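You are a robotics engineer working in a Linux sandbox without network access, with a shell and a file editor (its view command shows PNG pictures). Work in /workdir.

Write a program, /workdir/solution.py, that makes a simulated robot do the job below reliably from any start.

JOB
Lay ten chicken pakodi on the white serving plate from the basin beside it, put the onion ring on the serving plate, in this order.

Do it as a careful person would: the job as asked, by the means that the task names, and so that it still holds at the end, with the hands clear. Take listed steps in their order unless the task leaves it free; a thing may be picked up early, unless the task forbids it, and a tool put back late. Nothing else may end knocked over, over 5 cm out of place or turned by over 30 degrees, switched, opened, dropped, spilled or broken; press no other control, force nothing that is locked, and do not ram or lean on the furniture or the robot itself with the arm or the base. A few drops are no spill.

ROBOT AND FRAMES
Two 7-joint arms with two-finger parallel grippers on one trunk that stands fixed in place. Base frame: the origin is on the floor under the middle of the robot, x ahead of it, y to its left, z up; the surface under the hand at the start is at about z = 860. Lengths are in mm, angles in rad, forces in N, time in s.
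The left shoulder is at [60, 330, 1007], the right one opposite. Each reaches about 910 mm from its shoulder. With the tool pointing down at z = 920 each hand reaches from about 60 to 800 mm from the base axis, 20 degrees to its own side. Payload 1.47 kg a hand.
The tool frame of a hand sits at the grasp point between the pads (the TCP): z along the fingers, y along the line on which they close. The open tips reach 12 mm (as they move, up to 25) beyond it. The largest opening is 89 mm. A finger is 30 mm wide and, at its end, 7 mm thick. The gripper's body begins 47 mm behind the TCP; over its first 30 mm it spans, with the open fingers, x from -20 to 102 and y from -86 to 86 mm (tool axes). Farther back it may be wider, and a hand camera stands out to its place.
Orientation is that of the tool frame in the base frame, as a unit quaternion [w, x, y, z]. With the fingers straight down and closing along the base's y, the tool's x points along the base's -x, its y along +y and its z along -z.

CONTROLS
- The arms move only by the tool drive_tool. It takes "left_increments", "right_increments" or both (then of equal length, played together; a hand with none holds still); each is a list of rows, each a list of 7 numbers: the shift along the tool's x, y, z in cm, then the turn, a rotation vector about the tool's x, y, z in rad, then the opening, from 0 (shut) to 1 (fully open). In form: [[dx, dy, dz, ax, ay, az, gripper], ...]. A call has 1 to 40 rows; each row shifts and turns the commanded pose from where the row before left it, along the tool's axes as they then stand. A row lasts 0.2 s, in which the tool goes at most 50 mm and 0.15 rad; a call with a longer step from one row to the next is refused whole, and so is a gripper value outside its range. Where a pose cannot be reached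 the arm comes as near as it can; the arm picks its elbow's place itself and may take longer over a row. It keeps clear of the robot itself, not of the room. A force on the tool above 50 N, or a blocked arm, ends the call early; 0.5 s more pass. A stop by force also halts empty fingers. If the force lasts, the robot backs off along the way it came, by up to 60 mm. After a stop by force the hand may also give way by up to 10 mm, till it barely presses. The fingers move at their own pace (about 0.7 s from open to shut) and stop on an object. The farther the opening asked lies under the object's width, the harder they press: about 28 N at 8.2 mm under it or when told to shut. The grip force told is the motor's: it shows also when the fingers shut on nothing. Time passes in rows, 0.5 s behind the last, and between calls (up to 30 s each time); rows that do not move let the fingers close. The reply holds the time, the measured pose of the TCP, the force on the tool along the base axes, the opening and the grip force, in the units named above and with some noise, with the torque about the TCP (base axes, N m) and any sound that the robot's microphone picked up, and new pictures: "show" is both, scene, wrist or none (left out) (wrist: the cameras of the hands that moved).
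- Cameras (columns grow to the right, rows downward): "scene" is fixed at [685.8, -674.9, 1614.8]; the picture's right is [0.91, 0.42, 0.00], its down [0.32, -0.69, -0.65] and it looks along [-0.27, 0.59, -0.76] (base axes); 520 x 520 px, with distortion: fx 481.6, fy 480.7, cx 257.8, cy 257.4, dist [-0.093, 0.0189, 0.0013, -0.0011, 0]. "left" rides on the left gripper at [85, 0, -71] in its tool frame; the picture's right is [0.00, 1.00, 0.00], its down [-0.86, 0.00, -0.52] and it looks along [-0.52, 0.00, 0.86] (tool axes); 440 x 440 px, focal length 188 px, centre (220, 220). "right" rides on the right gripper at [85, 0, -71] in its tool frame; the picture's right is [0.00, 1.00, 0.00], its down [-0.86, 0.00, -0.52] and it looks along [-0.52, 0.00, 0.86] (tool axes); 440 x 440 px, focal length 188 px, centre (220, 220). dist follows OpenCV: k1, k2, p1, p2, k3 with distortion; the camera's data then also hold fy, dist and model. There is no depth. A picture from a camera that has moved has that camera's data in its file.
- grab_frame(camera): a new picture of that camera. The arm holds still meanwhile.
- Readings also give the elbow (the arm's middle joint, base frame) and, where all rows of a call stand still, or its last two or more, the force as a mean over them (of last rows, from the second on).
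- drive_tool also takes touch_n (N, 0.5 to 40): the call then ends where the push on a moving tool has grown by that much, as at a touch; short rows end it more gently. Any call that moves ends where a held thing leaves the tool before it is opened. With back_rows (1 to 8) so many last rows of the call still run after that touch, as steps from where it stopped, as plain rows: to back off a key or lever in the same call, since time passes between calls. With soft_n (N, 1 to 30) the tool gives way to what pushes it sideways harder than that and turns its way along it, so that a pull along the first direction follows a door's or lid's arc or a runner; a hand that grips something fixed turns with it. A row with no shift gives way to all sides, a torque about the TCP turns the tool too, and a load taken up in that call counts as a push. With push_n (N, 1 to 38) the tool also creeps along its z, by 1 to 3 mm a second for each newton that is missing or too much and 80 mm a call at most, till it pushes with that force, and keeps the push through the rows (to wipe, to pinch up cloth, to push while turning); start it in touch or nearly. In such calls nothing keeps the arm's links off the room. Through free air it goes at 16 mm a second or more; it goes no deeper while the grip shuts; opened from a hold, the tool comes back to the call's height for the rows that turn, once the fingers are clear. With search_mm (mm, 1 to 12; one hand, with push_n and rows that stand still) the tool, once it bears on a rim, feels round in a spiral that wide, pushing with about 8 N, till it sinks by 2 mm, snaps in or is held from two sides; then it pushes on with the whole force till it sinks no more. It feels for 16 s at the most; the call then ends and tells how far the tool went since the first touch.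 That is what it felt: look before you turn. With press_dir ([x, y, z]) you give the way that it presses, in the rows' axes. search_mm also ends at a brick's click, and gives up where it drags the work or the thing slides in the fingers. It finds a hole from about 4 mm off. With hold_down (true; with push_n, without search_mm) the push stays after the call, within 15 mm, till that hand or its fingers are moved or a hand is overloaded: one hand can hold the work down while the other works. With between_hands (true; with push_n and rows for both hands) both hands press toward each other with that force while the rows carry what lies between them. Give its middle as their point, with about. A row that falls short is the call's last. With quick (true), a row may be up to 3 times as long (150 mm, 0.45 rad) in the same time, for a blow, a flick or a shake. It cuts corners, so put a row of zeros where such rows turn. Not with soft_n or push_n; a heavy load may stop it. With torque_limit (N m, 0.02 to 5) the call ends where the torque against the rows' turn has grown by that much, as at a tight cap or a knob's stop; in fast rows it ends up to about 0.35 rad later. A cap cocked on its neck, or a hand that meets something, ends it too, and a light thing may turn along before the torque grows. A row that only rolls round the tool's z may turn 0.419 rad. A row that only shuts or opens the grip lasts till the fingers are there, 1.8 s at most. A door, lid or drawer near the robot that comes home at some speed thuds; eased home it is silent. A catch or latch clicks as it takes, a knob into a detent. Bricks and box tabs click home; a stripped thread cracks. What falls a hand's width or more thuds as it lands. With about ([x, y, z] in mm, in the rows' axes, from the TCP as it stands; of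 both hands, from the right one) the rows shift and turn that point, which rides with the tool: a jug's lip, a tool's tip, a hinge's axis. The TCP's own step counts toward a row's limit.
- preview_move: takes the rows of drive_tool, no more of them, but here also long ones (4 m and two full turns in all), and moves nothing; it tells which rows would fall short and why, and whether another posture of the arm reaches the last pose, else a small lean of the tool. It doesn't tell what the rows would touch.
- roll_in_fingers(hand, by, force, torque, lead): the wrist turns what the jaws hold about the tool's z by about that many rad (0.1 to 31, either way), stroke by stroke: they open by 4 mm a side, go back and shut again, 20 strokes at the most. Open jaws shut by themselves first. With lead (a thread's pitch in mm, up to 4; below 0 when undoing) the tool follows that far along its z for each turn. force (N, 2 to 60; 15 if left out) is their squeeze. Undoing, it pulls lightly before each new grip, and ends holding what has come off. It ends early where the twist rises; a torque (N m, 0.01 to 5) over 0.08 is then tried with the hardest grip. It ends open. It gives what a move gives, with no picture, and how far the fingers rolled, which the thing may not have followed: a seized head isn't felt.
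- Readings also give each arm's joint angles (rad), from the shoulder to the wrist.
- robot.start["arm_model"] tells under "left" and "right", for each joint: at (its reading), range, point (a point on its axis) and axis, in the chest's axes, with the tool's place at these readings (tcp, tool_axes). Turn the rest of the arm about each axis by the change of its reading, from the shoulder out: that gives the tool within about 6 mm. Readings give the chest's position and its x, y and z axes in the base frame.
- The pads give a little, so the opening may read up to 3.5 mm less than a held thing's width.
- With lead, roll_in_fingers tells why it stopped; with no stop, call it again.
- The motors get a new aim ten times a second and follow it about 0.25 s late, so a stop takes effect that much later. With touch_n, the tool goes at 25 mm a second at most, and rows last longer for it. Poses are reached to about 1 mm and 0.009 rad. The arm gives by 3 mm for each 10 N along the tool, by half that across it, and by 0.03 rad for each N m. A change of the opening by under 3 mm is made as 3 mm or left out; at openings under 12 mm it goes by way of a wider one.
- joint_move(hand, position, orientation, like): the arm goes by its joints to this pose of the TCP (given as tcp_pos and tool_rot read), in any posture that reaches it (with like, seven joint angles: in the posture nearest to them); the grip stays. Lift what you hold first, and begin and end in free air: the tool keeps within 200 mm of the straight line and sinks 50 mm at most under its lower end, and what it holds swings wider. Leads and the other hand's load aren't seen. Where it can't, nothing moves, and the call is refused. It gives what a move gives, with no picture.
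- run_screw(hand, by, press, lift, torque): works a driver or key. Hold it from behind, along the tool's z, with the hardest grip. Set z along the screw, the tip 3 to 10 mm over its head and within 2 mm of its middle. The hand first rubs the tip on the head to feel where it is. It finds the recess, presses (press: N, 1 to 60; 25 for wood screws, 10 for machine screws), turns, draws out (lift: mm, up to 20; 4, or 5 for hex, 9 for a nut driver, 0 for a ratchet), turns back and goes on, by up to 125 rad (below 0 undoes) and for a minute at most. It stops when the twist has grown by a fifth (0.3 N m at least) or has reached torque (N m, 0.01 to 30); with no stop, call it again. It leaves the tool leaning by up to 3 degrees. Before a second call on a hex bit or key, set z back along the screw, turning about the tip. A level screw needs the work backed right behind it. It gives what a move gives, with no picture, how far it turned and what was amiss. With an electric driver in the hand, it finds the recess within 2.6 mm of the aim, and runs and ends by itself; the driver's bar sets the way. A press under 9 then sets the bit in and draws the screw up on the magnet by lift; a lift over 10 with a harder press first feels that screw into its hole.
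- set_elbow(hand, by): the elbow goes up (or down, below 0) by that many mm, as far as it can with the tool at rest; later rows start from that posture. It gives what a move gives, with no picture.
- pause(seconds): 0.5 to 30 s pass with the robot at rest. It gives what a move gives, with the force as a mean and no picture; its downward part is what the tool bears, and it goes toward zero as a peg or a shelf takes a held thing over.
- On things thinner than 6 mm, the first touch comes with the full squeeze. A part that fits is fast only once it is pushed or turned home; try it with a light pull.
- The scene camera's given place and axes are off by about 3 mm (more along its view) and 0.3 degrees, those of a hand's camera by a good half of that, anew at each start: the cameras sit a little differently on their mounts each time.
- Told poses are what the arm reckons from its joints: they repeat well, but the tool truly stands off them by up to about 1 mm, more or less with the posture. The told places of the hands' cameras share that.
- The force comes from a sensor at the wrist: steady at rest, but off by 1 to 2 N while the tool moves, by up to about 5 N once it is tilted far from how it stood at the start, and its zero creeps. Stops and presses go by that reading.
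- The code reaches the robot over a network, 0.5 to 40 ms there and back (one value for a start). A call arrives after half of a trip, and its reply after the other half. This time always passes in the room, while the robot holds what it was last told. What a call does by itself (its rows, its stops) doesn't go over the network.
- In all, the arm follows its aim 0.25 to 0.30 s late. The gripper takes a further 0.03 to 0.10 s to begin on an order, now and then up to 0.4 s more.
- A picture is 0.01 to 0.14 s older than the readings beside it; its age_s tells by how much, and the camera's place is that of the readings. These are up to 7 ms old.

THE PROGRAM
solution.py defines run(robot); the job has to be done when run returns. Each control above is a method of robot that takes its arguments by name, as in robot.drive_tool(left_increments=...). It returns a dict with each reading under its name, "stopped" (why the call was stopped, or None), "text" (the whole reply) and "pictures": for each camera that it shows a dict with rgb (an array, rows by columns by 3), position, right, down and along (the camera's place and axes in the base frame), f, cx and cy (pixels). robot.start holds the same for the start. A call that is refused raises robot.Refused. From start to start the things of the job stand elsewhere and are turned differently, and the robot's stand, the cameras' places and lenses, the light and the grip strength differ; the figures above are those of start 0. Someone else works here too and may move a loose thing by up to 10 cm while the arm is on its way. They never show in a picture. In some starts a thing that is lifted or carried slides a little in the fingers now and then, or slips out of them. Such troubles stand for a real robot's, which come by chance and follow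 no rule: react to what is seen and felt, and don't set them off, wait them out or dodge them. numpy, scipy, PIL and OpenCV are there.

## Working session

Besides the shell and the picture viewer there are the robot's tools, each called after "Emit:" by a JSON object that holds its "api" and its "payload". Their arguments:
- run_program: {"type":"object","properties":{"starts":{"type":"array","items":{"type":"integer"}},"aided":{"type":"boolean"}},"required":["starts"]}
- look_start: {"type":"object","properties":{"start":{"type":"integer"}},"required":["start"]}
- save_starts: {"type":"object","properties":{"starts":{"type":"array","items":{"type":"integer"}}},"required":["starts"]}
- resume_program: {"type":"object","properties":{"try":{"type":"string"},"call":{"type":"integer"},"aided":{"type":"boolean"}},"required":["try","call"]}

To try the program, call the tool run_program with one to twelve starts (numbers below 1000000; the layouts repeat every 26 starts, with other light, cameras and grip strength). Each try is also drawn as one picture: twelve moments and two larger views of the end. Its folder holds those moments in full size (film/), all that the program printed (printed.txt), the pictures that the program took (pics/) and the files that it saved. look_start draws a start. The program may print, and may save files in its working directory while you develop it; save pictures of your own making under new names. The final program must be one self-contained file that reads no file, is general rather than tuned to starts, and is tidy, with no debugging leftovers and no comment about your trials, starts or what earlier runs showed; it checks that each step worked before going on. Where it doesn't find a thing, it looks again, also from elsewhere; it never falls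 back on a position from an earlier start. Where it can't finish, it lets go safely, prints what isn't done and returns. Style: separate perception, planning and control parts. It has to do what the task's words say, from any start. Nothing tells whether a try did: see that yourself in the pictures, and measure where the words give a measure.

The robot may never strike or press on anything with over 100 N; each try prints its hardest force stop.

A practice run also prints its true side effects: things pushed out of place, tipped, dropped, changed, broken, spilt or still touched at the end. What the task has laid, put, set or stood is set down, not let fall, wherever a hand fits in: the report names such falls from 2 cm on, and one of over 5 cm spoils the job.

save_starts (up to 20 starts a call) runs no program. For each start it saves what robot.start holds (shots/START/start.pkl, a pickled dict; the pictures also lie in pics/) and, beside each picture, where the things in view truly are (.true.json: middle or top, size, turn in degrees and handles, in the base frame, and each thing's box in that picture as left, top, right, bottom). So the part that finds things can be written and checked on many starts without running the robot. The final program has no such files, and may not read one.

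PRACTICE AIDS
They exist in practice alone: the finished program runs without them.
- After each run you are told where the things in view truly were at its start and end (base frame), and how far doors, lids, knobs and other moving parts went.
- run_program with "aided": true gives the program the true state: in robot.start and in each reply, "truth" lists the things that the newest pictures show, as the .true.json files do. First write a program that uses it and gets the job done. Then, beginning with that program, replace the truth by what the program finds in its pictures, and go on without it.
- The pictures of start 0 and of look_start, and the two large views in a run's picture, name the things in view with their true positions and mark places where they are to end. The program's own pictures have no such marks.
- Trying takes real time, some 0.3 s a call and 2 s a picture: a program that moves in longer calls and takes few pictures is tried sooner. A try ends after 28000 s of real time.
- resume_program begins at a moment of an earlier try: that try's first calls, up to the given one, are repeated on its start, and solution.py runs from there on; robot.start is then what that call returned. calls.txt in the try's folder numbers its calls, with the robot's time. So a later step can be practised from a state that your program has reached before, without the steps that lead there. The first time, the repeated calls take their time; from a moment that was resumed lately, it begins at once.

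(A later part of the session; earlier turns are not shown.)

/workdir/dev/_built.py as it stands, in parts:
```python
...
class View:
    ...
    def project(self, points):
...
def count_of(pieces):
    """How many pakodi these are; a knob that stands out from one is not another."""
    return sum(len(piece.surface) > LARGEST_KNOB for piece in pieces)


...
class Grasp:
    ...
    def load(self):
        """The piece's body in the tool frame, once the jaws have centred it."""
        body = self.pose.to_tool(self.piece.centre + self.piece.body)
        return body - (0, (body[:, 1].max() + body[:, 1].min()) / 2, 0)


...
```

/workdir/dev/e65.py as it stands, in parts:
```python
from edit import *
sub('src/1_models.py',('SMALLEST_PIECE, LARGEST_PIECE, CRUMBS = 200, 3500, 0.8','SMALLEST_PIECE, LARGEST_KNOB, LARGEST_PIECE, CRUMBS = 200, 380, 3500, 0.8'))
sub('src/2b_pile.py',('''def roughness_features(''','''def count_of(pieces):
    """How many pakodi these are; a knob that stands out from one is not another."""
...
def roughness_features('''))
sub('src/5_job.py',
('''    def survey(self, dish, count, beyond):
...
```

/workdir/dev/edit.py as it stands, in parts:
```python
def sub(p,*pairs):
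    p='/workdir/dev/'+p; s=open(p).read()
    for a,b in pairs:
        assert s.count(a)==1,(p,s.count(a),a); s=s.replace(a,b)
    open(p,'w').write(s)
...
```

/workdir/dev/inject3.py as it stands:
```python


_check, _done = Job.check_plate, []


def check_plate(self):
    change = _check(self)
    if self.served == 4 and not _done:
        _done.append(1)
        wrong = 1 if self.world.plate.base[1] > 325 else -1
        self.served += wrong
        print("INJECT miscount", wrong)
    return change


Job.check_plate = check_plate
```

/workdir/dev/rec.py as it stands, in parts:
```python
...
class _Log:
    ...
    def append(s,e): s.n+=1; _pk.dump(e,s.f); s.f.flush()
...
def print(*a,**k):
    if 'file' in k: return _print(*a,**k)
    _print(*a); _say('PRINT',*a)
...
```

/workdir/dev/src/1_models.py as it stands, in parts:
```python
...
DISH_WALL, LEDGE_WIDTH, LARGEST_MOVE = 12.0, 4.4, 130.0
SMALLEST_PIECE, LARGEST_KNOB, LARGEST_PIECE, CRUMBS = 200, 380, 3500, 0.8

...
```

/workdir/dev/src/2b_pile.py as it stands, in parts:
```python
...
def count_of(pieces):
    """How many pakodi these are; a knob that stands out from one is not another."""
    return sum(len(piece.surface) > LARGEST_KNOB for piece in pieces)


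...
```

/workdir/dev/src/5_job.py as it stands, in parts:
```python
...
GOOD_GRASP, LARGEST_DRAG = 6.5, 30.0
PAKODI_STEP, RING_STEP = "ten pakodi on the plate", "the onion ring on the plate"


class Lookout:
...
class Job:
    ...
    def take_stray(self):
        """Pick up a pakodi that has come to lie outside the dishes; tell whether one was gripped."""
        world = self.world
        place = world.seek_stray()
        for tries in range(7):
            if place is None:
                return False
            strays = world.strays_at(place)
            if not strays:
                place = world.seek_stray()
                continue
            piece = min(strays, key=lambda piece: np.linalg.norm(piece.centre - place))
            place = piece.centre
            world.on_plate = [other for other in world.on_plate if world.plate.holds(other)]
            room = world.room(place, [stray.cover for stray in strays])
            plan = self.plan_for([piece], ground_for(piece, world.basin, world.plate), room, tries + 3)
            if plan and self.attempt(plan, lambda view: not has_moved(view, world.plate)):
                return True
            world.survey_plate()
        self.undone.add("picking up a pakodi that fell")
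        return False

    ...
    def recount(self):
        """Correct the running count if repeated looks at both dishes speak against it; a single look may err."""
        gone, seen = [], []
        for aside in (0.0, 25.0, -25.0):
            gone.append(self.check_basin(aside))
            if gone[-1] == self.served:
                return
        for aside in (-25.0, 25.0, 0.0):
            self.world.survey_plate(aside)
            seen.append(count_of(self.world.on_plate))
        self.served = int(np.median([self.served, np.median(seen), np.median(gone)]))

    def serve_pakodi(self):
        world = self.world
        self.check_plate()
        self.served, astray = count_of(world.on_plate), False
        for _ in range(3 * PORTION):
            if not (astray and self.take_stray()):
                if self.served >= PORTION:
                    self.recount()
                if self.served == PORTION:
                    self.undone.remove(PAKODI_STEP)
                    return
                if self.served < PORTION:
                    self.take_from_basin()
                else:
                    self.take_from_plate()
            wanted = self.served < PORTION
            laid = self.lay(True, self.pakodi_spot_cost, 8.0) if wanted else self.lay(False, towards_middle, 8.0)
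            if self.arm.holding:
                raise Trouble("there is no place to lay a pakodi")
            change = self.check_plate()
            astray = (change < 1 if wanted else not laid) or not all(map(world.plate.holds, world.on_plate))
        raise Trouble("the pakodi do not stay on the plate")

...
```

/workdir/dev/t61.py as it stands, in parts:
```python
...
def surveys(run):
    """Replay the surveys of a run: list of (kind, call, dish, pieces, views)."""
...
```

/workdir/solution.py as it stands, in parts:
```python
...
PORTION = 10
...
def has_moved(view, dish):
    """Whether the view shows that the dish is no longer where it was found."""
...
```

```bash
cd /workdir/dev && for f in $(ls -t t6*.py | head -4); do echo "== $f"; cat $f; done; cat lib.py | head -30
```

```text
== t64.py
from t56 import *
R=pickle.load(open('counts.pkl','rb'))
PROM=(1.5,2.0,2.5,3.5,5,7,9,12)
def work(run):
    V,b,p=calibrated_views(run); idx={v.call:i for i,v in enumerate(V)}; rows=[]
    r=0; area=0; pend=None; dish=S.Dish.basin(b)
    for k,c,P,pos in R[run]:
        a=sum(p[0] for p in P)
        if k=='p':
            if r<10: pend=a
            continue
        if pend is not None: r+=int(np.clip((pend-area)/300,-1,1)); area=pend; pend=None
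        if r>=7:
            vs=V[idx[c]:idx[c]+4]; dish=S.Dish.basin(S.fit_outline(vs,S.BASIN,S.find_again(vs[0],dish))[0])
            orig=S.split_hills; got=[]
            def spy(relief,mask,prom):
                for q in PROM: got.append(int((np.bincount(orig(relief,mask,q).ravel())[1:]>380).sum()))
                return orig(relief,mask,prom)
            S.split_hills=spy; pcs=S.find_pieces(vs,dish); S.split_hills=orig
            rows.append((run,c,12-r,got,[len(p.surface) for p in pcs]))
        if r==10: break
    return rows
if __name__=='__main__':
    with Pool(2) as P: X=sum(P.map(work,list(R),1),[])
    pickle.dump(X,open('prom.pkl','wb'))
    import collections as C
    for lab,sel in (('2',lambda n:n==2),('3-5',lambda n:n>2)):
        for i,q in enumerate(PROM): print(lab,q,dict(sorted(C.Counter(x[3][i]-x[2] for x in X if sel(x[2])).items())))
    for x in X:
        if x[3][4]!=x[2]: print(x)
== t63.py
import pickle,numpy as np,collections as C
R=pickle.load(open('counts.pkl','rb'))
for least in (200,300,350,400,450):
    eb=C.defaultdict(C.Counter); ep=C.defaultdict(C.Counter); N=C.Counter(); ends=[]
    for run,Sv in R.items():
        r=0; area=0; tot=[]; lastp=0; pend=None
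        for k,c,P,pos in Sv:
            n=sum(p[0]>least for p in P); a=sum(p[0] for p in P)
            if k=='p':
                if r>=10: continue
                pend=(n,a)
            else:
                if pend:
                    n_p,a_p=pend; r+=int(np.clip((a_p-area)/300,-1,1)); area=a_p; lastp=n_p; pend=None
                    ep['10' if r==10 else '7-9' if r>6 else '<7'][n_p-r]+=1
                eb['2' if r==10 else '3-5' if r>6 else '6+'][n-(12-r)]+=1; tot.append(n+lastp)
                if r==10: break
        N[int(np.median(tot[:7]))]+=1; ends.append(r)
    print(least,'N',dict(N),'ends',dict(C.Counter(ends)));print('  basin',{k:dict(sorted(v.items())) for k,v in eb.items()});print('  plate',{k:dict(sorted(v.items())) for k,v in ep.items()})
== t62.py
from t61 import *
def work(run):
    return run,[(k,c,[(len(p.surface),*p.centre,p.surface[:,2].max()) for p in P],vs[0].position) for k,c,d,P,vs in surveys(run)]
if __name__=='__main__':
    runs=[r for r in sorted(os.listdir('/workdir/runs')) if r[:3] in('020','021','025','027','028') and r!='025_start7823']
    with Pool(2) as P: R=dict(P.map(work,runs,1))
    pickle.dump(R,open('counts.pkl','wb'))
== t61.py
from t56 import *
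def surveys(run):
    """Replay the surveys of a run: list of (kind, call, dish, pieces, views)."""
    V,b,p=calibrated_views(run); D={'b':S.Dish.basin(b),'p':S.Dish.plate(p)}; out=[]; i=3
    while i<len(V):
        v=V[i]; step=1
        for k,n,lim in (('b',4,22),('p',3,40)):
            vs=V[i:i+n]
            if len(vs)==n and D[k].distance(v.position)<lim and all(1059<w.position[2]<1074 for w in vs) and all(30<np.linalg.norm((w.position-v.position)[:2])<50 for w in vs[1:]):
                base=S.find_again(v,D[k])
                if base is None: continue
                D[k]=S.replace(D[k],base=S.fit_outline(vs,D[k].outline,base)[0])
                out.append((k,v.call,D[k],S.find_pieces(vs,D[k]),vs)); step=n; break
        i+=step
    return out
if __name__=='__main__':
    R=surveys('028_start13009'); ims=[]
    print(' '.join(f"{k}{c}:{len(P)}({sum(len(p.surface) for p in P)})" for k,c,d,P,vs in R))
    last_p=[r for r in R if r[0]=='p']; last_b=[r for r in R if r[0]=='b']
    for k,c,d,P,vs in [last_b[0],last_b[1],last_p[10],[r for r in last_b if r[1]>last_p[10][1]][0]]:
        im=cv2.resize(vs[0].rgb.astype(np.uint8)[...,::-1],None,fx=1.5,fy=1.5)
        for p in P: cv2.polylines(im,[cv2.convexHull((vs[0].project(p.surface)*1.5).astype(np.int32))],True,(0,255,0))
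        cv2.putText(im,f'{k}{c} n={len(P)}',(150,30),0,0.6,(0,255,255),2); ims.append(im[10:410,130:530])
    cv2.imwrite('o.png',np.hstack(ims))
import glob,sys,types
def load():
    src=''.join(open(f).read() for f in sorted(glob.glob('/workdir/dev/src/*.py')))
    m=types.ModuleType('sol'); sys.modules['sol']=m
    open('/workdir/dev/_built.py','w').write(src)
    exec(compile(src,'/workdir/dev/_built.py','exec'),m.__dict__); return m
S=load()

import pickle, numpy as np, cv2
from scipy.spatial.transform import Rotation
def load_log(run):
    f=open(f'/workdir/runs/{run}/log.pkl','rb'); log=[]
    try:
        while True: log.append(pickle.load(f))
    except (EOFError,pickle.UnpicklingError): pass
    return log[0] if isinstance(log[0],list) else log
def log_views(run, side='left', mount=np.zeros(3)):
    log=load_log(run); out=[]; last=log[0][2]
    for i,(n,k,r) in enumerate(log):
        if side+'_tcp_pos' in r: last=r
        if n=='grab_frame' and k['camera']==side:
            w,x,y,z=last[side+'_tool_rot']; ax=Rotation.from_quat([x,y,z,w]).as_matrix()
            P=S.Pose.from_axes(last[side+'_tcp_pos'],ax,0)
            v=S.View(r['pictures'][side],P,S.hand_parts(last[side+'_width']),mount); v.truth=r.get('truth'); v.call=i; v.width=last[side+'_width']; out.append(v)
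    return out,log
def truth_of(v,name): return [t for t in v.truth if t['name']==name]
def calibrated(run):
    V,log=log_views(run)
    b=S.find_basin(S.View(log[0][2]['pictures']['scene']),(560,50),520)
    sights=[(v,S.find_basin(v,b,60,(-4,0,4))) for v in V[:3]]
```

```bash
cd /workdir/dev && cat > t65.py <<'E'
import pickle,numpy as np,collections as C
R=pickle.load(open('counts.pkl','rb'))
for big in (1e9,2600,2400,2200,2100,2000,1900):
    eb=C.defaultdict(C.Counter); ep=C.defaultdict(C.Counter); N=C.Counter(); ends=[]
    for run,Sv in R.items():
        r=0; area=0; tot=[]; lastp=0; pend=None
        for k,c,P,pos in Sv:
            n=sum((p[0]>380)+(p[0]>big) for p in P); a=sum(p[0] for p in P)
            if k=='p':
                if r>=10: continue
                pend=(n,a)
            else:
                if pend:
                    n_p,a_p=pend; r+=int(np.clip((a_p-area)/300,-1,1)); area=a_p; lastp=n_p; pend=None
                    ep['10' if r==10 else '7-9' if r>6 else '<7'][n_p-r]+=1
                eb['2' if r==10 else '3-5' if r>6 else '6+'][n-(12-r)]+=1; tot.append(n+lastp)
                if r==10: break
        N[int(np.median(tot[:7]))]+=1; ends.append(r)
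    print(big,'N',dict(N),'ends',dict(C.Counter(ends)));print('  basin',{k:dict(sorted(v.items())) for k,v in eb.items()});print('  plate',{k:dict(sorted(v.items())) for k,v in ep.items()})
E
python t65.py
```

```text
1000000000.0 N {12: 46} ends {10: 46}
  basin {'6+': {-2: 1, -1: 18, 0: 632, 1: 2}, '3-5': {-1: 14, 0: 241, 1: 6}, '2': {0: 46}}
  plate {'<7': {-1: 4, 0: 319}, '7-9': {-2: 3, -1: 6, 0: 128, 1: 3, 2: 1}, '10': {-2: 2, -1: 5, 0: 32, 1: 5, 2: 2}}
2600 N {12: 46} ends {10: 46}
  basin {'6+': {-1: 11, 0: 640, 1: 2}, '3-5': {-1: 1, 0: 253, 1: 7}, '2': {0: 46}}
  plate {'<7': {-1: 4, 0: 319}, '7-9': {-2: 3, -1: 6, 0: 128, 1: 3, 2: 1}, '10': {-2: 2, -1: 3, 0: 34, 1: 5, 2: 2}}
2400 N {12: 46} ends {10: 46}
  basin {'6+': {-1: 9, 0: 642, 1: 2}, '3-5': {-1: 1, 0: 253, 1: 7}, '2': {0: 46}}
  plate {'<7': {-1: 4, 0: 319}, '7-9': {-2: 3, -1: 6, 0: 128, 1: 3, 2: 1}, '10': {-2: 1, -1: 3, 0: 35, 1: 5, 2: 2}}
2200 N {12: 46} ends {10: 46}
  basin {'6+': {-1: 8, 0: 643, 1: 2}, '3-5': {0: 254, 1: 7}, '2': {0: 46}}
  plate {'<7': {-1: 4, 0: 319}, '7-9': {-2: 3, -1: 3, 0: 131, 1: 3, 2: 1}, '10': {-2: 1, 0: 36, 1: 7, 2: 2}}
2100 N {12: 46} ends {10: 46}
  basin {'6+': {-1: 7, 0: 643, 1: 3}, '3-5': {0: 254, 1: 7}, '2': {0: 46}}
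  plate {'<7': {-1: 4, 0: 319}, '7-9': {-2: 3, -1: 3, 0: 130, 1: 4, 2: 1}, '10': {-2: 1, 0: 34, 1: 9, 2: 2}}
2000 N {12: 25, 13: 20, 14: 1} ends {10: 46}
  basin {'6+': {-1: 3, 0: 460, 1: 176, 2: 14}, '3-5': {0: 247, 1: 14}, '2': {0: 46}}
  plate {'<7': {-1: 4, 0: 319}, '7-9': {-2: 3, -1: 3, 0: 122, 1: 12, 2: 1}, '10': {-2: 1, 0: 28, 1: 15, 2: 2}}
1900 N {13: 27, 14: 19} ends {10: 46}
  basin {'6+': {-1: 1, 0: 79, 1: 406, 2: 167}, '3-5': {0: 184, 1: 71, 2: 6}, '2': {0: 44, 1: 2}}
  plate {'<7': {-1: 4, 0: 319}, '7-9': {-2: 3, -1: 3, 0: 116, 1: 18, 2: 1}, '10': {-2: 1, 0: 21, 1: 22, 2: 2}}
```

```bash
cd /workdir/dev && cat > e66.py <<'E'
from edit import *
sub('src/1_models.py',("SMALLEST_PIECE, LARGEST_KNOB, LARGEST_PIECE, CRUMBS = 200, 380, 3500, 0.8","SMALLEST_PIECE, LARGEST_KNOB, SMALLEST_PAIR, LARGEST_PIECE, CRUMBS = 200, 380, 2300, 3500, 0.8"))
sub('src/2b_pile.py',('''    """How many pakodi these are; a knob that stands out from one is not another."""
    return sum(len(piece.surface) > LARGEST_KNOB for piece in pieces)
''','''    """How many pakodi these are, by their areas: a knob that stands out is none, and two may show as one."""
    return sum(len(piece.surface) > area for piece in pieces for area in (LARGEST_KNOB, SMALLEST_PAIR))
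'''))
E
python e66.py; cd /workdir; sh dev/build.sh dev/inject3.py; grep -n SMALLEST_PAIR solution.py
```

```text
30:SMALLEST_PIECE, LARGEST_KNOB, SMALLEST_PAIR, LARGEST_PIECE, CRUMBS = 200, 380, 2300, 3500, 0.8
618:    return sum(len(piece.surface) > area for piece in pieces for area in (LARGEST_KNOB, SMALLEST_PAIR))
```

Emit:
{"api": "run_program", "payload": {"starts": [13002,13004], "aided": true}}

```text
start 13002: the program ran to its end; ended at 818 s after 556 calls; force stops 0; side effects: none; picture: runs/030_start13002/film.png
truly, at the start (base frame, mm): serving plate middle [620.0, 300.0, 871.0], turned -90.0 degrees; chicken pakodi middle [694.0, -11.0, 877.0], turned 44.0 degrees; chicken pakodi middle [635.0, 68.0, 875.0], turned -155.0 degrees; chicken pakodi middle [585.0, -5.0, 875.0], turned -48.0 degrees; chicken pakodi middle [667.0, 43.0, 876.0], turned 157.0 degrees; chicken pakodi middle [585.0, 61.0, 876.0], turned -116.0 degrees; chicken pakodi middle [639.0, -13.0, 873.0], turned -7.0 degrees; chicken pakodi middle [621.0, 95.0, 885.0], turned -155.0 degrees; chicken pakodi middle [597.0, -38.0, 879.0], turned 2.0 degrees; chicken pakodi middle [671.0, 9.0, 883.0], turned 57.0 degrees; chicken pakodi middle [612.0, 3.0, 875.0], turned 63.0 degrees; chicken pakodi middle [665.0, -45.0, 880.0], turned 22.0 degrees; chicken pakodi middle [688.0, 69.0, 883.0], turned 136.0 degrees; onion ring middle [445.0, -315.0, 887.0], turned -94.0 degrees; onion slice middle [506.0, -217.0, 882.0], turned -138.0 degrees; onion slice middle [526.0, -251.0, 882.0], turned -99.0 degrees
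truly, at the end (base frame, mm): serving plate middle [619.0, 290.0, 871.0], turned -89.0 degrees; chicken pakodi middle [630.0, 213.0, 886.0], turned 144.0 degrees; chicken pakodi middle [593.0, 352.0, 879.0], turned -160.0 degrees; chicken pakodi middle [684.0, 271.0, 880.0], turned -48.0 degrees; chicken pakodi middle [580.0, 230.0, 882.0], turned 124.0 degrees; chicken pakodi middle [656.0, 243.0, 880.0], turned 71.0 degrees; chicken pakodi middle [665.0, 340.0, 878.0], turned -38.0 degrees; chicken pakodi middle [598.0, 89.0, 880.0], turned -158.0 degrees; chicken pakodi middle [680.0, 300.0, 880.0], turned -54.0 degrees; chicken pakodi middle [634.0, 342.0, 878.0], turned 106.0 degrees; chicken pakodi middle [654.0, 288.0, 876.0], turned 110.0 degrees; chicken pakodi middle [614.0, 250.0, 879.0], turned -16.0 degrees; chicken pakodi middle [624.0, 292.0, 883.0], turned -85.0 degrees; onion ring middle [575.0, 295.0, 872.0], turned -39.0 degrees; onion slice middle [521.0, -300.0, 882.0], turned -6.0 degrees; small chopping board middle [523.0, -336.0, 870.0], turned -96.0 degrees
truly, parts that move: middle table drawer slides from 0 (shut) to 330 (open) mm: 0 at the start, 0 to 0 on the way, 0 at the end
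INJECT miscount -1
real time 1520, ['189940']

start 13004: the program ran to its end; ended at 888 s after 617 calls; force stops 0; side effects: none; picture: runs/030_start13004/film.png
truly, at the start (base frame, mm): serving plate middle [620.0, 200.0, 871.0], turned -90.0 degrees; chicken pakodi middle [612.0, -115.0, 877.0], turned 47.0 degrees; chicken pakodi middle [549.0, -39.0, 875.0], turned -152.0 degrees; chicken pakodi middle [503.0, -114.0, 875.0], turned -45.0 degrees; chicken pakodi middle [582.0, -62.0, 876.0], turned 160.0 degrees; chicken pakodi middle [499.0, -48.0, 876.0], turned -113.0 degrees; chicken pakodi middle [557.0, -120.0, 873.0], turned -4.0 degrees; chicken pakodi middle [534.0, -13.0, 885.0], turned -152.0 degrees; chicken pakodi middle [516.0, -147.0, 879.0], turned 5.0 degrees; chicken pakodi middle [588.0, -96.0, 883.0], turned 60.0 degrees; chicken pakodi middle [529.0, -105.0, 875.0], turned 66.0 degrees; chicken pakodi middle [585.0, -151.0, 880.0], turned 25.0 degrees; chicken pakodi middle [602.0, -35.0, 883.0], turned 139.0 degrees; onion ring middle [415.0, -450.0, 887.0], turned -85.0 degrees; onion slice middle [459.0, -343.0, 882.0], turned -129.0 degrees; onion slice middle [485.0, -374.0, 882.0], turned -89.0 degrees
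truly, at the end (base frame, mm): serving plate middle [621.0, 199.0, 871.0], turned -90.0 degrees; chicken pakodi middle [644.0, 183.0, 878.0], turned 34.0 degrees; chicken pakodi middle [583.0, 252.0, 879.0], turned 177.0 degrees; chicken pakodi middle [680.0, 243.0, 882.0], turned 4.0 degrees; chicken pakodi middle [681.0, 167.0, 883.0], turned -143.0 degrees; chicken pakodi middle [626.0, 273.0, 883.0], turned -7.0 degrees; chicken pakodi middle [694.0, 205.0, 879.0], turned -54.0 degrees; chicken pakodi middle [530.0, -11.0, 882.0], turned -152.0 degrees; chicken pakodi middle [663.0, 215.0, 879.0], turned -155.0 degrees; chicken pakodi middle [541.0, -57.0, 878.0], turned 151.0 degrees; chicken pakodi middle [652.0, 245.0, 876.0], turned 89.0 degrees; chicken pakodi middle [559.0, 220.0, 882.0], turned 118.0 degrees; chicken pakodi middle [637.0, 141.0, 885.0], turned -128.0 degrees; onion ring middle [610.0, 200.0, 872.0], turned -65.0 degrees; onion slice middle [459.0, -343.0, 882.0], turned -129.0 degrees; onion slice middle [485.0, -374.0, 882.0], turned -89.0 degrees
truly, parts that move: middle table drawer slides from 0 (shut) to 330 (open) mm: 0 at the start, 0 to 0 on the way, 0 at the end
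INJECT miscount -1
real time 1633, ['190056']
```

```bash
cd /workdir/dev && cat > t66.py <<'E'
from t61 import *
R=surveys('030_start13002')
print(' '.join(f"{k}{c}:{S.count_of(P)}({sum(len(p.surface) for p in P)})" for k,c,d,P,vs in R))
ims=[]
for k,c,d,P,vs in R[-10:]:
    print(k,c,sorted(len(p.surface) for p in P))
for k,c,d,P,vs in [r for r in R if r[0]=='p'][-5:-1]:
    im=cv2.resize(vs[0].rgb.astype(np.uint8)[...,::-1],None,fx=1.8,fy=1.8)
    for p in P: cv2.polylines(im,[cv2.convexHull((vs[0].project(p.surface)*1.8).astype(np.int32))],True,(0,255,0))
    cv2.putText(im,f'{k}{c} n={len(P)}',(200,60),0,0.6,(0,255,255),2); ims.append(im[30:480,170:620])
cv2.imwrite('o.png',np.hstack(ims))
E
python t66.py
```

```text
p15:0(0) b21:12(13609) b40:12(13540) p64:1(543) b71:11(13019) b92:11(12964) p116:2(1104) b123:10(12374) p146:3(1958) b152:9(11460) b169:9(11725) b187:9(11582) p209:4(3589) b215:8(10153) b231:8(10179) p253:5(4381) b259:7(9474) p281:6(5601) b287:6(8389) b303:6(8148) b321:6(8104) p343:7(6684) b349:5(7136) b365:5(7213) p386:8(7778) b392:4(6240) b408:4(5990) b424:4(5635) p445:9(8980) b451:3(4588) p472:10(10547) b478:2(3428) b494:2(3273) p519:10(12249) b525:1(1596) p549:10(12327) p555:10(12337) p562:10(12318) p590:10(12074)
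b 451 [1158, 1562, 1868]
p 472 [547, 554, 835, 938, 938, 1144, 1193, 1274, 1418, 1706]
b 478 [1622, 1806]
b 494 [1581, 1692]
p 519 [546, 845, 946, 1114, 1140, 1196, 1343, 1516, 1784, 1819]
b 525 [1596]
p 549 [542, 851, 899, 1166, 1186, 1246, 1369, 1440, 1772, 1856]
p 555 [582, 857, 934, 1116, 1171, 1420, 1547, 1783, 2927]
p 562 [558, 856, 947, 1164, 1167, 1175, 1396, 1510, 1719, 1826]
p 590 [546, 856, 922, 1129, 1164, 1176, 1365, 1450, 1560, 1906]
```

View /workdir/dev/o.png

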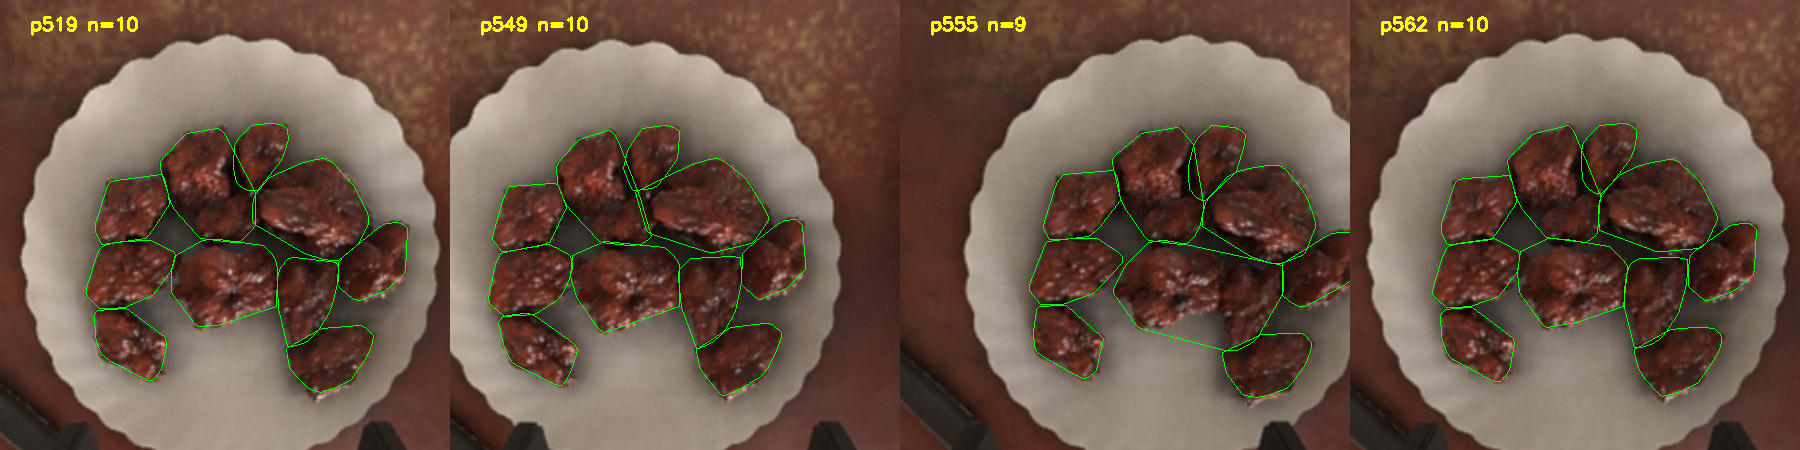

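```bash
cd /workdir/dev && cat > e67.py <<'E'
from edit import *
sub('src/5_job.py',
('''        """Correct the running count if repeated looks at both dishes speak against it; a single look may err."""
''','''        """Correct the running count if three looks into the basin all speak against it.

        A knobby piece may pass for two, so what is too much in the basin has to be missing on the plate as well.
        """
'''),
("        self.served = int(np.median([self.served, np.median(seen), np.median(gone)]))\n",
 "        self.served = int(max(np.median(gone), min(self.served, np.median(seen))))\n"),
('''PAKODI_STEP, RING_STEP = "ten pakodi on the plate", "the onion ring on the plate"
''','''PAKODI_STEP, RING_STEP = "ten pakodi on the plate", "the onion ring on the plate"
STRAY_STEP = "picking up a pakodi that fell"
'''),
('''not has_moved(view, world.plate)):
                return True
''','''not has_moved(view, world.plate)):
                self.undone.discard(STRAY_STEP)
                return True
'''),
('''        self.undone.add("picking up a pakodi that fell")
''','''        self.undone.add(STRAY_STEP)
'''),
('''                if self.served >= PORTION:
                    self.recount()
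''','''                if self.served >= PORTION and STRAY_STEP not in self.undone:
                    self.recount()
'''))
E
python e67.py; cd /workdir; sh dev/build.sh dev/inject3.py; grep -n STRAY_STEP solution.py
```

```text
1266:STRAY_STEP = "picking up a pakodi that fell"
1496:                self.undone.discard(STRAY_STEP)
1499:        self.undone.add(STRAY_STEP)
1557:                if self.served >= PORTION and STRAY_STEP not in self.undone:
```

Emit:
{"api": "run_program", "payload": {"starts": [13002,13009], "aided": true}}

```text
start 13002: the program ran to its end; ended at 858 s after 583 calls; force stops 0; side effects: none; picture: runs/031_start13002/film.png
truly, at the start (base frame, mm): serving plate middle [620.0, 300.0, 871.0], turned -90.0 degrees; chicken pakodi middle [694.0, -11.0, 877.0], turned 44.0 degrees; chicken pakodi middle [635.0, 68.0, 875.0], turned -155.0 degrees; chicken pakodi middle [585.0, -5.0, 875.0], turned -48.0 degrees; chicken pakodi middle [667.0, 43.0, 876.0], turned 157.0 degrees; chicken pakodi middle [585.0, 61.0, 876.0], turned -116.0 degrees; chicken pakodi middle [639.0, -13.0, 873.0], turned -7.0 degrees; chicken pakodi middle [621.0, 95.0, 885.0], turned -155.0 degrees; chicken pakodi middle [597.0, -38.0, 879.0], turned 2.0 degrees; chicken pakodi middle [671.0, 9.0, 883.0], turned 57.0 degrees; chicken pakodi middle [612.0, 3.0, 875.0], turned 63.0 degrees; chicken pakodi middle [665.0, -45.0, 880.0], turned 22.0 degrees; chicken pakodi middle [688.0, 69.0, 883.0], turned 136.0 degrees; onion ring middle [445.0, -315.0, 887.0], turned -94.0 degrees; onion slice middle [506.0, -217.0, 882.0], turned -138.0 degrees; onion slice middle [526.0, -251.0, 882.0], turned -99.0 degrees
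truly, at the end (base frame, mm): serving plate middle [621.0, 300.0, 871.0], turned -90.0 degrees; chicken pakodi middle [590.0, 371.0, 885.0], turned 60.0 degrees; chicken pakodi middle [628.0, 291.0, 876.0], turned -116.0 degrees; chicken pakodi middle [677.0, 276.0, 877.0], turned 80.0 degrees; chicken pakodi middle [661.0, 249.0, 881.0], turned -175.0 degrees; chicken pakodi middle [671.0, 347.0, 881.0], turned -40.0 degrees; chicken pakodi middle [617.0, 251.0, 874.0], turned 18.0 degrees; chicken pakodi middle [625.0, 341.0, 881.0], turned 153.0 degrees; chicken pakodi middle [688.0, 304.0, 881.0], turned -52.0 degrees; chicken pakodi middle [647.0, 9.0, 877.0], turned -91.0 degrees; chicken pakodi middle [659.0, 298.0, 878.0], turned 111.0 degrees; chicken pakodi middle [660.0, -42.0, 877.0], turned 18.0 degrees; chicken pakodi middle [579.0, 326.0, 881.0], turned -135.0 degrees; onion ring middle [577.0, 281.0, 875.0], turned -96.0 degrees; onion slice middle [521.0, -300.0, 882.0], turned -6.0 degrees; small chopping board middle [523.0, -336.0, 870.0], turned -96.0 degrees
truly, parts that move: middle table drawer slides from 0 (shut) to 330 (open) mm: 0 at the start, 0 to 0 on the way, 0 at the end
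INJECT miscount -1
real time 1685, ['196828']

start 13009: the program ran to its end; ended at 804 s after 536 calls; force stops 0; side effects: none; picture: runs/031_start13009/film.png
truly, at the start (base frame, mm): serving plate middle [620.0, 350.0, 871.0], turned -90.0 degrees; chicken pakodi middle [606.0, 40.0, 877.0], turned 43.0 degrees; chicken pakodi middle [549.0, 121.0, 875.0], turned -157.0 degrees; chicken pakodi middle [497.0, 49.0, 875.0], turned -49.0 degrees; chicken pakodi middle [580.0, 96.0, 876.0], turned 156.0 degrees; chicken pakodi middle [499.0, 115.0, 876.0], turned -117.0 degrees; chicken pakodi middle [551.0, 40.0, 873.0], turned -8.0 degrees; chicken pakodi middle [536.0, 148.0, 885.0], turned -156.0 degrees; chicken pakodi middle [508.0, 15.0, 879.0], turned 1.0 degrees; chicken pakodi middle [584.0, 62.0, 883.0], turned 55.0 degrees; chicken pakodi middle [524.0, 57.0, 875.0], turned 61.0 degrees; chicken pakodi middle [577.0, 7.0, 880.0], turned 21.0 degrees; chicken pakodi middle [602.0, 121.0, 883.0], turned 135.0 degrees; onion ring middle [549.0, -292.0, 887.0], turned -98.0 degrees; pakodi basin middle [549.0, 76.0, 904.0], turned -88.0 degrees; onion slice middle [616.0, -198.0, 882.0], turned -142.0 degrees
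truly, at the end (base frame, mm): serving plate middle [620.0, 350.0, 871.0], turned -90.0 degrees; chicken pakodi middle [625.0, 320.0, 878.0], turned -10.0 degrees; chicken pakodi middle [606.0, 283.0, 880.0], turned -97.0 degrees; chicken pakodi middle [682.0, 322.0, 880.0], turned -21.0 degrees; chicken pakodi middle [580.0, 420.0, 884.0], turned -118.0 degrees; chicken pakodi middle [673.0, 392.0, 880.0], turned -59.0 degrees; chicken pakodi middle [645.0, 362.0, 874.0], turned 13.0 degrees; chicken pakodi middle [542.0, 138.0, 882.0], turned -152.0 degrees; chicken pakodi middle [661.0, 301.0, 882.0], turned 7.0 degrees; chicken pakodi middle [624.0, 405.0, 880.0], turned 158.0 degrees; chicken pakodi middle [679.0, 352.0, 876.0], turned 54.0 degrees; chicken pakodi middle [577.0, 0.0, 877.0], turned 22.0 degrees; chicken pakodi middle [571.0, 309.0, 886.0], turned 129.0 degrees; onion ring middle [588.0, 351.0, 872.0], turned 48.0 degrees; right table drawer middle [428.0, -320.0, 743.0], slid to 0.0 (shut 0.0, open 330.0); onion slice middle [626.0, -282.0, 882.0], turned -10.0 degrees
truly, parts that move: right table drawer slides from 0 (shut) to 330 (open) mm: 0 at the start, 0 to 0 on the way, 0 at the end; middle table drawer slides from 0 (shut) to 330 (open) mm: 0 at the start, 0 to 0 on the way, 0 at the end
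INJECT miscount 1
real time 1686, ['190296']
```

```bash
cd /workdir && cat dev/src/*.py > solution.py && awk 'length>120' solution.py; python -m pyflakes solution.py 2>&1 | head; sed -n 70,517p solution.py
```

```text
python3.13: No module named pyflakes
    """Convex parts of one finger, from the middle of its pad's tip; y points outwards."""
    return [box((-PAD_HALF_WIDTH, PAD_HALF_WIDTH), (0, PAD_THICKNESS), (0, -40)),
            box((-RIB_HALF_WIDTH, RIB_HALF_WIDTH), (0, RIB_THICKNESS), (-RIB_START, -40)),
            np.array([(x, y, z) for x in (-14, 14) for y, z in ((4, -40), (19, -40), (4, -55))]
                     + [(x, y, z) for x in (-8, 8) for y, z in ((34, -57), (50, -76), (20, -80))], float)]


BODY_SECTIONS = (((-22, 30), -47), ((-28, 33), -80), ((-38, 38), -140))
BODY_PARTS = [np.vstack([box(xs, (-52, 52), (z,)) for xs, z in BODY_SECTIONS]),
              box((-58, -33), (-22, 22), (-83, -123))]
CAMERA_HOUSING = np.array([(x, y, z) for y in (-14, 14) for x, z in ((74, -80), (100, -63), (113, -85))], float)


def hand_parts(opening):
    """Convex parts of the hand in the tool frame, without the camera."""
    tip = np.array([0.0, opening / 2, tip_length(opening)])
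    return [(part + tip) * (1, side, 1) for part in finger_parts() for side in (1, -1)] + BODY_PARTS


def turn_about_up(angle):
    return Rotation.from_rotvec(np.multiply.outer(angle, UP)).as_matrix()


def tool_axes(yaw, lean):
    """Tool axes (columns) for a hand turned by yaw whose fingers lean towards `lean`."""
    lean = np.asarray(lean, float)
    tilt = np.stack([lean[..., 1], -lean[..., 0], np.zeros_like(lean[..., 0])], -1)
    return Rotation.from_rotvec(tilt).as_matrix() @ turn_about_up(yaw) @ np.diag([1.0, -1.0, -1.0])


def direction(angle):
    return np.stack([np.cos(angle), np.sin(angle)], -1)


def heading_of(vector):
    return np.arctan2(vector[..., 1], vector[..., 0])


def wrap(angle):
    return (angle + np.pi) % (2 * np.pi) - np.pi


def at_height(xy, z):
    return np.array([xy[0], xy[1], z], float)


def within_reach(points):
    return np.min([np.linalg.norm((points - at)[..., :2], axis=-1) for at in SHOULDER.values()], 0) < FARTHEST_GRASP


def level_grid(centre, half, z, step):
    """A square of points at height z, indexed [x, y]."""
    offsets = np.arange(-half, half + step / 2, step)
    x, y = np.meshgrid(centre[0] + offsets, centre[1] + offsets, indexing="ij")
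    return np.dstack([x, y, np.full_like(x, z)])


@dataclass(frozen=True)
class Pose:
    """A hand's pose. Yaw is where its camera side faces; lean is a level vector in rad."""
    position: np.ndarray
    yaw: float
    lean: np.ndarray

    @classmethod
    def from_axes(cls, position, axes, near_yaw):
        level = axes[:2, 2]
        size = np.linalg.norm(level)
        lean = level * np.arctan2(size, -axes[2, 2]) / max(size, 1e-9)
        turn = tool_axes(0.0, lean).T @ axes
        yaw = -np.arctan2(turn[1, 0], turn[0, 0])
        return cls(np.array(position, float), near_yaw + wrap(yaw - near_yaw), lean)

    @property
    def axes(self):
        return tool_axes(self.yaw, self.lean)

    def to_base(self, points):
        return self.position + points @ self.axes.T

    def to_tool(self, points):
        return (points - self.position) @ self.axes

    def shifted(self, shift):
        return replace(self, position=self.position + shift)

    def backed(self, distance):
        return self.shifted(-distance * self.axes[:, 2])

    def towards(self, other, share):
        return Pose(self.position + share * (other.position - self.position),
                    self.yaw + share * (other.yaw - self.yaw),
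                    self.lean + share * (other.lean - self.lean))


@dataclass(frozen=True)
class Dish:
    """A round dish on the counter: a flat floor, then a straight slope up to the rim.

    `drift` sums up the small shifts that the work in it has given it.
    """
    outline: Outline
    base: np.ndarray
    floor: float
    floor_radius: float
    slope: float
    rim: float
    radius: float
    pile_radius: float
    lay_radius: float
    drift: np.ndarray = field(default_factory=lambda: np.zeros(3))

    @classmethod
    def basin(cls, base):
        return cls(BASIN, at_height(base, COUNTER_Z), COUNTER_Z + 2.5, 82.0, 2.0, COUNTER_Z + 88.0, 140.0, 100.0, 55.0)

    @classmethod
    def plate(cls, base):
        return cls(PLATE, at_height(base, COUNTER_Z), COUNTER_Z + 4.5, 58.0, 0.33, COUNTER_Z + 22.0, 112.0, 108.0, 78.0)

    @classmethod
    def level(cls, base):
        """A patch of a level top, such as the chopping board's."""
        return cls(None, base, base[2], 90.0, 0.0, base[2], 90.0, 90.0, 0.0)

    def distance(self, points):
        return np.linalg.norm(points[..., :2] - self.base[:2], axis=-1)

    def holds(self, piece, margin=20.0):
        """Whether the piece lies inside the dish, with that margin."""
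        return self.distance(piece.centre) < self.pile_radius - margin

    def height(self, points):
        """The height of the dish's inside under the points."""
        return np.minimum(self.floor + self.slope * np.maximum(self.distance(points) - self.floor_radius, 0), self.rim)

    def clearance(self, points):
        distance, z = self.distance(points), points[..., 2]
        side = (z - self.floor - self.slope * (distance - self.floor_radius)) / np.hypot(1.0, self.slope)
        inside, under_rim = np.minimum(side, z - self.floor), np.minimum(-side, self.rim - z) - DISH_WALL
        return np.maximum.reduce([inside, under_rim, z - self.rim, distance - self.radius])

    @property
    def body(self):
        """Points that enclose the dish."""
        spokes = direction(np.arange(36) * np.pi / 18)
        levels = ((self.floor_radius + DISH_WALL, self.base[2]), (self.radius, self.rim))
        return np.array([at_height(self.base[:2] + radius * spoke, z) for radius, z in levels for spoke in spokes])

    def shows_inside(self, eye, points):
        """Whether the lines of sight from `eye` through the points pass within the rim."""
        at_rim = eye + (points - eye) * (self.rim - eye[2]) / (points[..., 2:] - eye[2])
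        return (self.distance(at_rim) < self.radius - 3.0) & (self.distance(points) < self.pile_radius + 17.0)


@dataclass(frozen=True, eq=False)
class Piece:
    """A loose thing as a convex body. `surface` is what was seen of it; `body` is about `centre`."""
    surface: np.ndarray
    centre: np.ndarray
    body: np.ndarray

    @classmethod
    def from_surface(cls, surface, floor):
        """A lump whose underside mirrors its upper side."""
        top = np.percentile(surface[:, 2], 97)
        centre = at_height(surface.mean(0), max((top + floor) / 2, top - 22.0))
        upper = np.column_stack([surface[:, :2], np.clip(surface[:, 2], centre[2] + 1.0, top + 2.0)]) - centre
        upper[:, :2] *= 1.0 + CRUMBS / np.linalg.norm(upper[:, :2], axis=1, keepdims=True).clip(5.0)
        body = np.vstack([upper, upper * (1, 1, -1)])
        return cls(surface, centre, body[ConvexHull(body, qhull_options="QJ").vertices])

    @classmethod
    def ring(cls, base):
        spokes = direction(np.arange(48) * np.pi / 24)
        body = np.array([(*RING_RADIUS * spoke, z) for spoke in spokes for z in (-RING_HEIGHT / 2, RING_HEIGHT / 2)])
        centre = base + RING_HEIGHT / 2 * UP
        return cls(centre + body[1::2], centre, body)

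    @cached_property
    def cover(self):
        """Points 1 mm apart on the upper side of the convex body."""
        faces = ConvexHull(self.body, qhull_options="QJ").equations
        upper, others = faces[faces[:, 2] > 0.05], faces[faces[:, 2] <= 0.05]
        points = level_grid((0, 0), np.ceil(abs(self.body).max()), 0.0, 1.0).reshape(-1, 3)
        points = points[(points @ others[:, :3].T + others[:, 3]).max(1) < 0]
        points[:, 2] = (-(points @ upper[:, :3].T + upper[:, 3]) / upper[:, 2]).min(1)
        return self.centre + points[points[:, 2] > 0]


# ----------------------------------------------------------------------------
# Perception
# ----------------------------------------------------------------------------

SPOKES = 96


def blur(image, sigma):
    return cv2.GaussianBlur(np.asarray(image, np.float32), (0, 0), sigma)


def masked_blur(image, mask, sigma):
    return blur(image * mask, sigma) / np.maximum(blur(mask, sigma), 1e-6)


class View:
    """One picture with its camera. `clear` is 0 where the hand or its load is in the way."""

    def __init__(self, picture, pose=None, parts=(), mount_error=np.zeros(3)):
        self.rgb = picture["rgb"].astype(np.float32)
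        self.pose = pose
        self.position = np.array(picture["position"], float)
        self.axes = np.column_stack([picture["right"], picture["down"], picture["along"]])
        self.focal = np.array([picture["f"], picture.get("fy", picture["f"])], float)
        self.centre = np.array([picture["cx"], picture["cy"]], float) - 0.5
        self.distortion = picture.get("dist")
        self.clear = np.ones(self.rgb.shape[:2], np.float32)
        if pose is not None:
            self.position = self.position + pose.axes @ mount_error
        for part in parts:
            self.hide(pose.to_base(part))

    @cached_property
    def light(self):
        return np.log(self.rgb[..., 1:].mean(-1) + 10)

    @cached_property
    def pink(self):
        """Blue over green: of all that is on the counter, only red onion has more blue."""
        soft = blur(self.rgb, 0.6)
        return 4.0 * np.log((soft[..., 2] + 15) / (soft[..., 1] + 15))

    @cached_property
    def onion(self):
        return self.light + self.pink

    def hide(self, body):
        """Mark what a convex body covers as out of sight."""
        corners = body[(body - self.position) @ self.axes[:, 2] > 5.0]
        if len(corners) > 2:
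            outline = cv2.convexHull(self.project(corners).astype(np.int32))
            cv2.fillConvexPoly(self.clear, outline, 0.0)
            cv2.polylines(self.clear, [outline], True, 0.0, 8)

    def project(self, points):
        local = ((points - self.position) @ self.axes).astype(np.float32)
        flat = local[..., :2] / np.maximum(local[..., 2:], 1.0)
        if self.distortion is not None:
            k1, k2, p1, p2, k3 = self.distortion
            x, y = np.clip(flat[..., 0], -1.3, 1.3), np.clip(flat[..., 1], -1.3, 1.3)
            r2 = x * x + y * y
            gain = 1 + r2 * (k1 + r2 * (k2 + r2 * k3))
            flat = np.stack([x * gain + 2 * p1 * x * y + p2 * (r2 + 2 * x * x),
                             y * gain + 2 * p2 * x * y + p1 * (r2 + 2 * y * y)], -1)
        return (flat * self.focal + self.centre).astype(np.float32)

    def rays(self, pixels):
        flat = (pixels - self.centre) / self.focal
        if self.distortion is not None:
            flat = cv2.undistortPoints(flat.reshape(-1, 1, 2), np.eye(3),
                                       np.array(self.distortion, float)).reshape(flat.shape)
        return np.concatenate([flat, np.ones_like(flat[..., :1])], -1) @ self.axes.T

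    def sample(self, image, points):
        """The image's values at a 2-D array of points, and which of them are in sight."""
        pixels = self.project(points)
        values = cv2.remap(image, pixels, None, cv2.INTER_LINEAR, borderMode=cv2.BORDER_REPLICATE)
        return values, cv2.remap(self.clear, pixels, None, cv2.INTER_LINEAR) > 0.99


def circle_points(centre, radii, count):
    """Points on level circles, indexed [radius, angle]."""
    spokes = direction(np.arange(count) * 2 * np.pi / count)
    level = np.multiply.outer(np.asarray(radii, float), spokes)
    return centre + np.concatenate([level, np.zeros_like(level[..., :1])], -1)


def outline_votes(view, outline, near, half, step=2.0):
    """How well the outline fits, for a grid of places of its base round `near` that a hand can reach."""
    margin = int(np.ceil(max(edge[1] for edge in outline.edges) / step)) + 2
    grid = level_grid(near, (round(half / step) + margin) * step, near[2], step)
    offsets = level_grid((0, 0), margin * step, 0, step)[..., :2]
    votes = 0.0
    for height, radius, sign in outline.edges:
        values, seen = view.sample(getattr(view, outline.channel), grid + height * UP)
        slope = np.dstack(np.gradient(blur(values, 0.7)))
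        size = np.linalg.norm(slope, axis=-1)
        order = 1 if sign else 2  # doubling the angles makes opposite slopes count alike
        trust = ndimage.binary_erosion(seen) * size / (size + 0.03)
        bearings = direction(order * heading_of(slope)) * trust[..., None]
        band = np.exp(-0.5 * ((np.linalg.norm(offsets, axis=-1) - radius) / (0.7 * step * order)) ** 2)
        kernel = (sign or 1) * direction(order * heading_of(offsets)) * (band / band.sum())[..., None]
        votes = votes + sum(cv2.filter2D(bearings[..., i], -1, kernel[..., i]) for i in (0, 1))
    inner = (slice(margin, -margin),) * 2
    return grid[inner], votes[inner] * within_reach(grid[inner]) / len(outline.edges)


def strongest_peaks(grid, votes, count, least=0.0):
    rows, columns = np.nonzero((votes == ndimage.maximum_filter(votes, 9)) & (votes > least))
    order = np.argsort(-votes[rows, columns])[:count]
    return [(grid[row, column], votes[row, column]) for row, column in zip(rows[order], columns[order])]


def edge_slopes(view, channel, centre, radii, sign):
    """How steeply the channel changes across circles of evenly spaced radii, and which spokes are in sight."""
    if not sign:
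        (inner, seen), (outer, seen_too) = (edge_slopes(view, channel, centre, radii + side * LEDGE_WIDTH / 2, 1)
                                            for side in (-1, 1))
        return np.sqrt(abs(inner * outer)), seen & seen_too
    values, seen = view.sample(channel, circle_points(centre, radii, SPOKES))
    slopes = ndimage.gaussian_filter1d(values, 1.5, axis=0, order=1, mode="nearest") / (radii[1] - radii[0])
    return sign * slopes, seen.all(0)


def edge_misfits(view, outline, base, search):
    """For each spoke in sight: how far the edge lies outside the outline, and how a shift moves it."""
    steps = np.arange(-search, search + 0.01, 0.4)
    misfits, effects, strengths = [], [], []
    for height, radius, sign in outline.edges:
        centre = base + height * UP
        slope, keep = edge_slopes(view, getattr(view, outline.channel), centre, radius + steps, sign)
        weights = np.maximum(slope - 0.6 * slope.max(0), 0) * (abs(steps[:, None] - steps[slope.argmax(0)]) < 2)
        spokes = direction(np.arange(SPOKES) * 2 * np.pi / SPOKES)
        ray = circle_points(centre, (radius,), SPOKES)[0] - view.position
        rise = -(spokes * ray[:, :2]).sum(1) / ray[:, 2]
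        misfits.append((steps @ weights / (weights.sum(0) + 1e-9))[keep])
        effects.append(np.column_stack([spokes, rise])[keep])
        strengths.append(slope.max(0)[keep])
    return np.concatenate(misfits), np.concatenate(effects), np.concatenate(strengths)


def fit_outline(views, outline, guess, free_height=False):
    """Refine a round thing's base; also give the share of its visible edges that bear it out."""
    base, free = np.array(guess, float), 3 if free_height else 2
    support = 0.0
    for search in (5.2, 4.0, 4.0, 3.2):
        found = [edge_misfits(view, outline, base, search) for view in views]
        misfit, effect, strength = (np.concatenate(column) for column in zip(*found))
        if len(misfit) < 25:
            return base, 0.0
        sharp = strength > 0.03
        shift = np.zeros(free)
        for _ in range(4):
            weight = sharp / (1 + ((misfit - effect[:, :free] @ shift) / outline.tolerance) ** 2)
            weighted = effect[:, :free].T * weight
            shift = np.linalg.solve(weighted @ effect[:, :free] + 0.05 * np.eye(free), weighted @ misfit)
        base[:free] += shift
        support = np.mean(sharp & (abs(misfit - effect[:, :free] @ shift) < outline.tolerance))
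    return base, support


def find_basin(view, near, half, heights=(0.0,)):
    """The basin's base. With several `heights` to start from, its height is fitted as well."""
    best, most = None, 0.7
    for height in heights:
        for peak, vote in strongest_peaks(*outline_votes(view, BASIN, at_height(near, COUNTER_Z + height), half), 3):
            base, support = fit_outline([view], BASIN, peak, len(heights) > 1)
            if vote + support > most:
                best, most = base, vote + support
    return best


def whiteness(view, base):
    """How much lighter than the counter the pale border of the disc at `base` is, less its unevenness."""
    inside, seen = view.sample(view.rgb, circle_points(base + 18 * UP, np.arange(76, 106, 4), 48))
    around, seen_around = view.sample(view.light, circle_points(base + 18 * UP, (122, 128), 48))
    if seen.sum() < 40 or not seen_around.any():
        return 0.0
    light = np.log(inside[seen][:, 1:].mean(-1) + 10)
    lit = inside[seen][light >= np.median(light)]
    upper, middle = np.percentile(light, (85, 60))
    is_pale = np.median(lit.min(-1) / lit.max(-1).clip(1)) > 0.6
    return is_pale * (middle - np.median(around[seen_around]) - (upper - middle))


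def find_plate(view, near, half):
    """The base of the whitest disc of the plate's size."""
    grid, votes = outline_votes(view, PLATE, at_height(near, COUNTER_Z), half)
    fits = [fit_outline([view], PLATE, peak) for peak, _ in strongest_peaks(grid, votes, 4, 0.35)]
    discs = [(whiteness(view, base), base) for base, support in fits if support > 0.4]
    white, base = max(discs, key=itemgetter(0), default=(0.0, None))
    return base if white > 0.3 else None


def find_again(view, dish):
    """Where a dish now stands that was found before."""
    return (find_basin if dish.outline is BASIN else find_plate)(view, dish.base, LARGEST_MOVE)


def has_moved(view, dish):
    """Whether the view shows that the dish is no longer where it was found."""
    if len(edge_misfits(view, dish.outline, dish.base, 5.2)[0]) < 25:
        return False
    base, support = fit_outline([view], dish.outline, dish.base)
    if support < dish.outline.by_chance:
        base = find_again(view, dish)
    return base is None or np.linalg.norm(base - dish.base) > 4.0


def ring_contrast(view, channel, base):
    """How far the ring's cut face stands out from its hole and its surroundings, most of the way round."""
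    values, seen = view.sample(channel, circle_points(base + RING_HEIGHT * UP, (0, 6, 15, 18, 21, 29), 32))
    face = values[2:5].max(0)
    contrast = np.minimum(face - values[:2].min(), face - values[5])[seen.all(0)]
    return np.percentile(contrast, 20) if len(contrast) > 20 else 0.0


def find_ring(view, near, half, among_slices=True):
    """The onion ring's base, at the height of `near`. Away from the slices it may also lie aslant."""
    least_vote, channel, least_contrast = (0.78, view.onion, 0.35) if among_slices else (0.5, view.pink, 0.15)
    grid, votes = outline_votes(view, RING, near, half)
    for peak, _ in strongest_peaks(grid, votes, 6, least_vote):
        base, support = fit_outline([view], RING, peak)
        if support > RING.by_chance and ring_contrast(view, channel, base) > least_contrast:
            return base
    return None


def ring_from(sights):
    """The ring's base from (view, ring seen) pairs: where their lines of sight cross. None if they miss."""
    eyes = np.array([view.position for view, _ in sights])
    rays = np.array([seen for _, seen in sights]) + RING_HEIGHT * UP - eyes
    across = np.array([np.eye(3) - np.outer(ray, ray) / (ray @ ray) for ray in rays])
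    top = np.linalg.solve(across.sum(0), (across @ eyes[..., None]).sum(0)[:, 0])
    misses = np.linalg.norm(across @ (top - eyes)[..., None], axis=1)
    if misses.max() > 4.0 or not COUNTER_Z < top[2] < COUNTER_Z + 70.0:
        return None
    return at_height(top, max(top[2] - RING_HEIGHT, COUNTER_Z))


def slices_near(view, ring):
    """Points over the other bits of onion round the ring."""
    face = view.sample(view.pink, circle_points(ring + RING_HEIGHT * UP, (15, 18), 32))[0]
    grid = level_grid(ring, 100.0, ring[2] + 12.0, 1.0)
    pink, seen = view.sample(view.pink, grid)
    onion = ndimage.binary_opening(seen & (pink > np.median(face) - 0.1), iterations=2)
    return grid[onion & (np.linalg.norm(grid - ring, axis=-1) > RING_RADIUS + 12.0)]


def mount_error_from(sights):
    """The hand camera's offset in the tool frame, from (view, basin seen) pairs at several yaws."""
    middle = at_height(np.mean([seen for _, seen in sights], 0), COUNTER_Z)
    rows = [np.column_stack([np.eye(3)[:, :2], -view.pose.axes]) for view, _ in sights]
    values = [seen - middle for _, seen in sights]
    prior = np.diag([0.01, 0.01, 0.2, 0.2, 0.2])
    return np.linalg.lstsq(np.vstack(rows + [prior]), np.concatenate(values + [np.zeros(5)]), rcond=None)[0][2:]
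```

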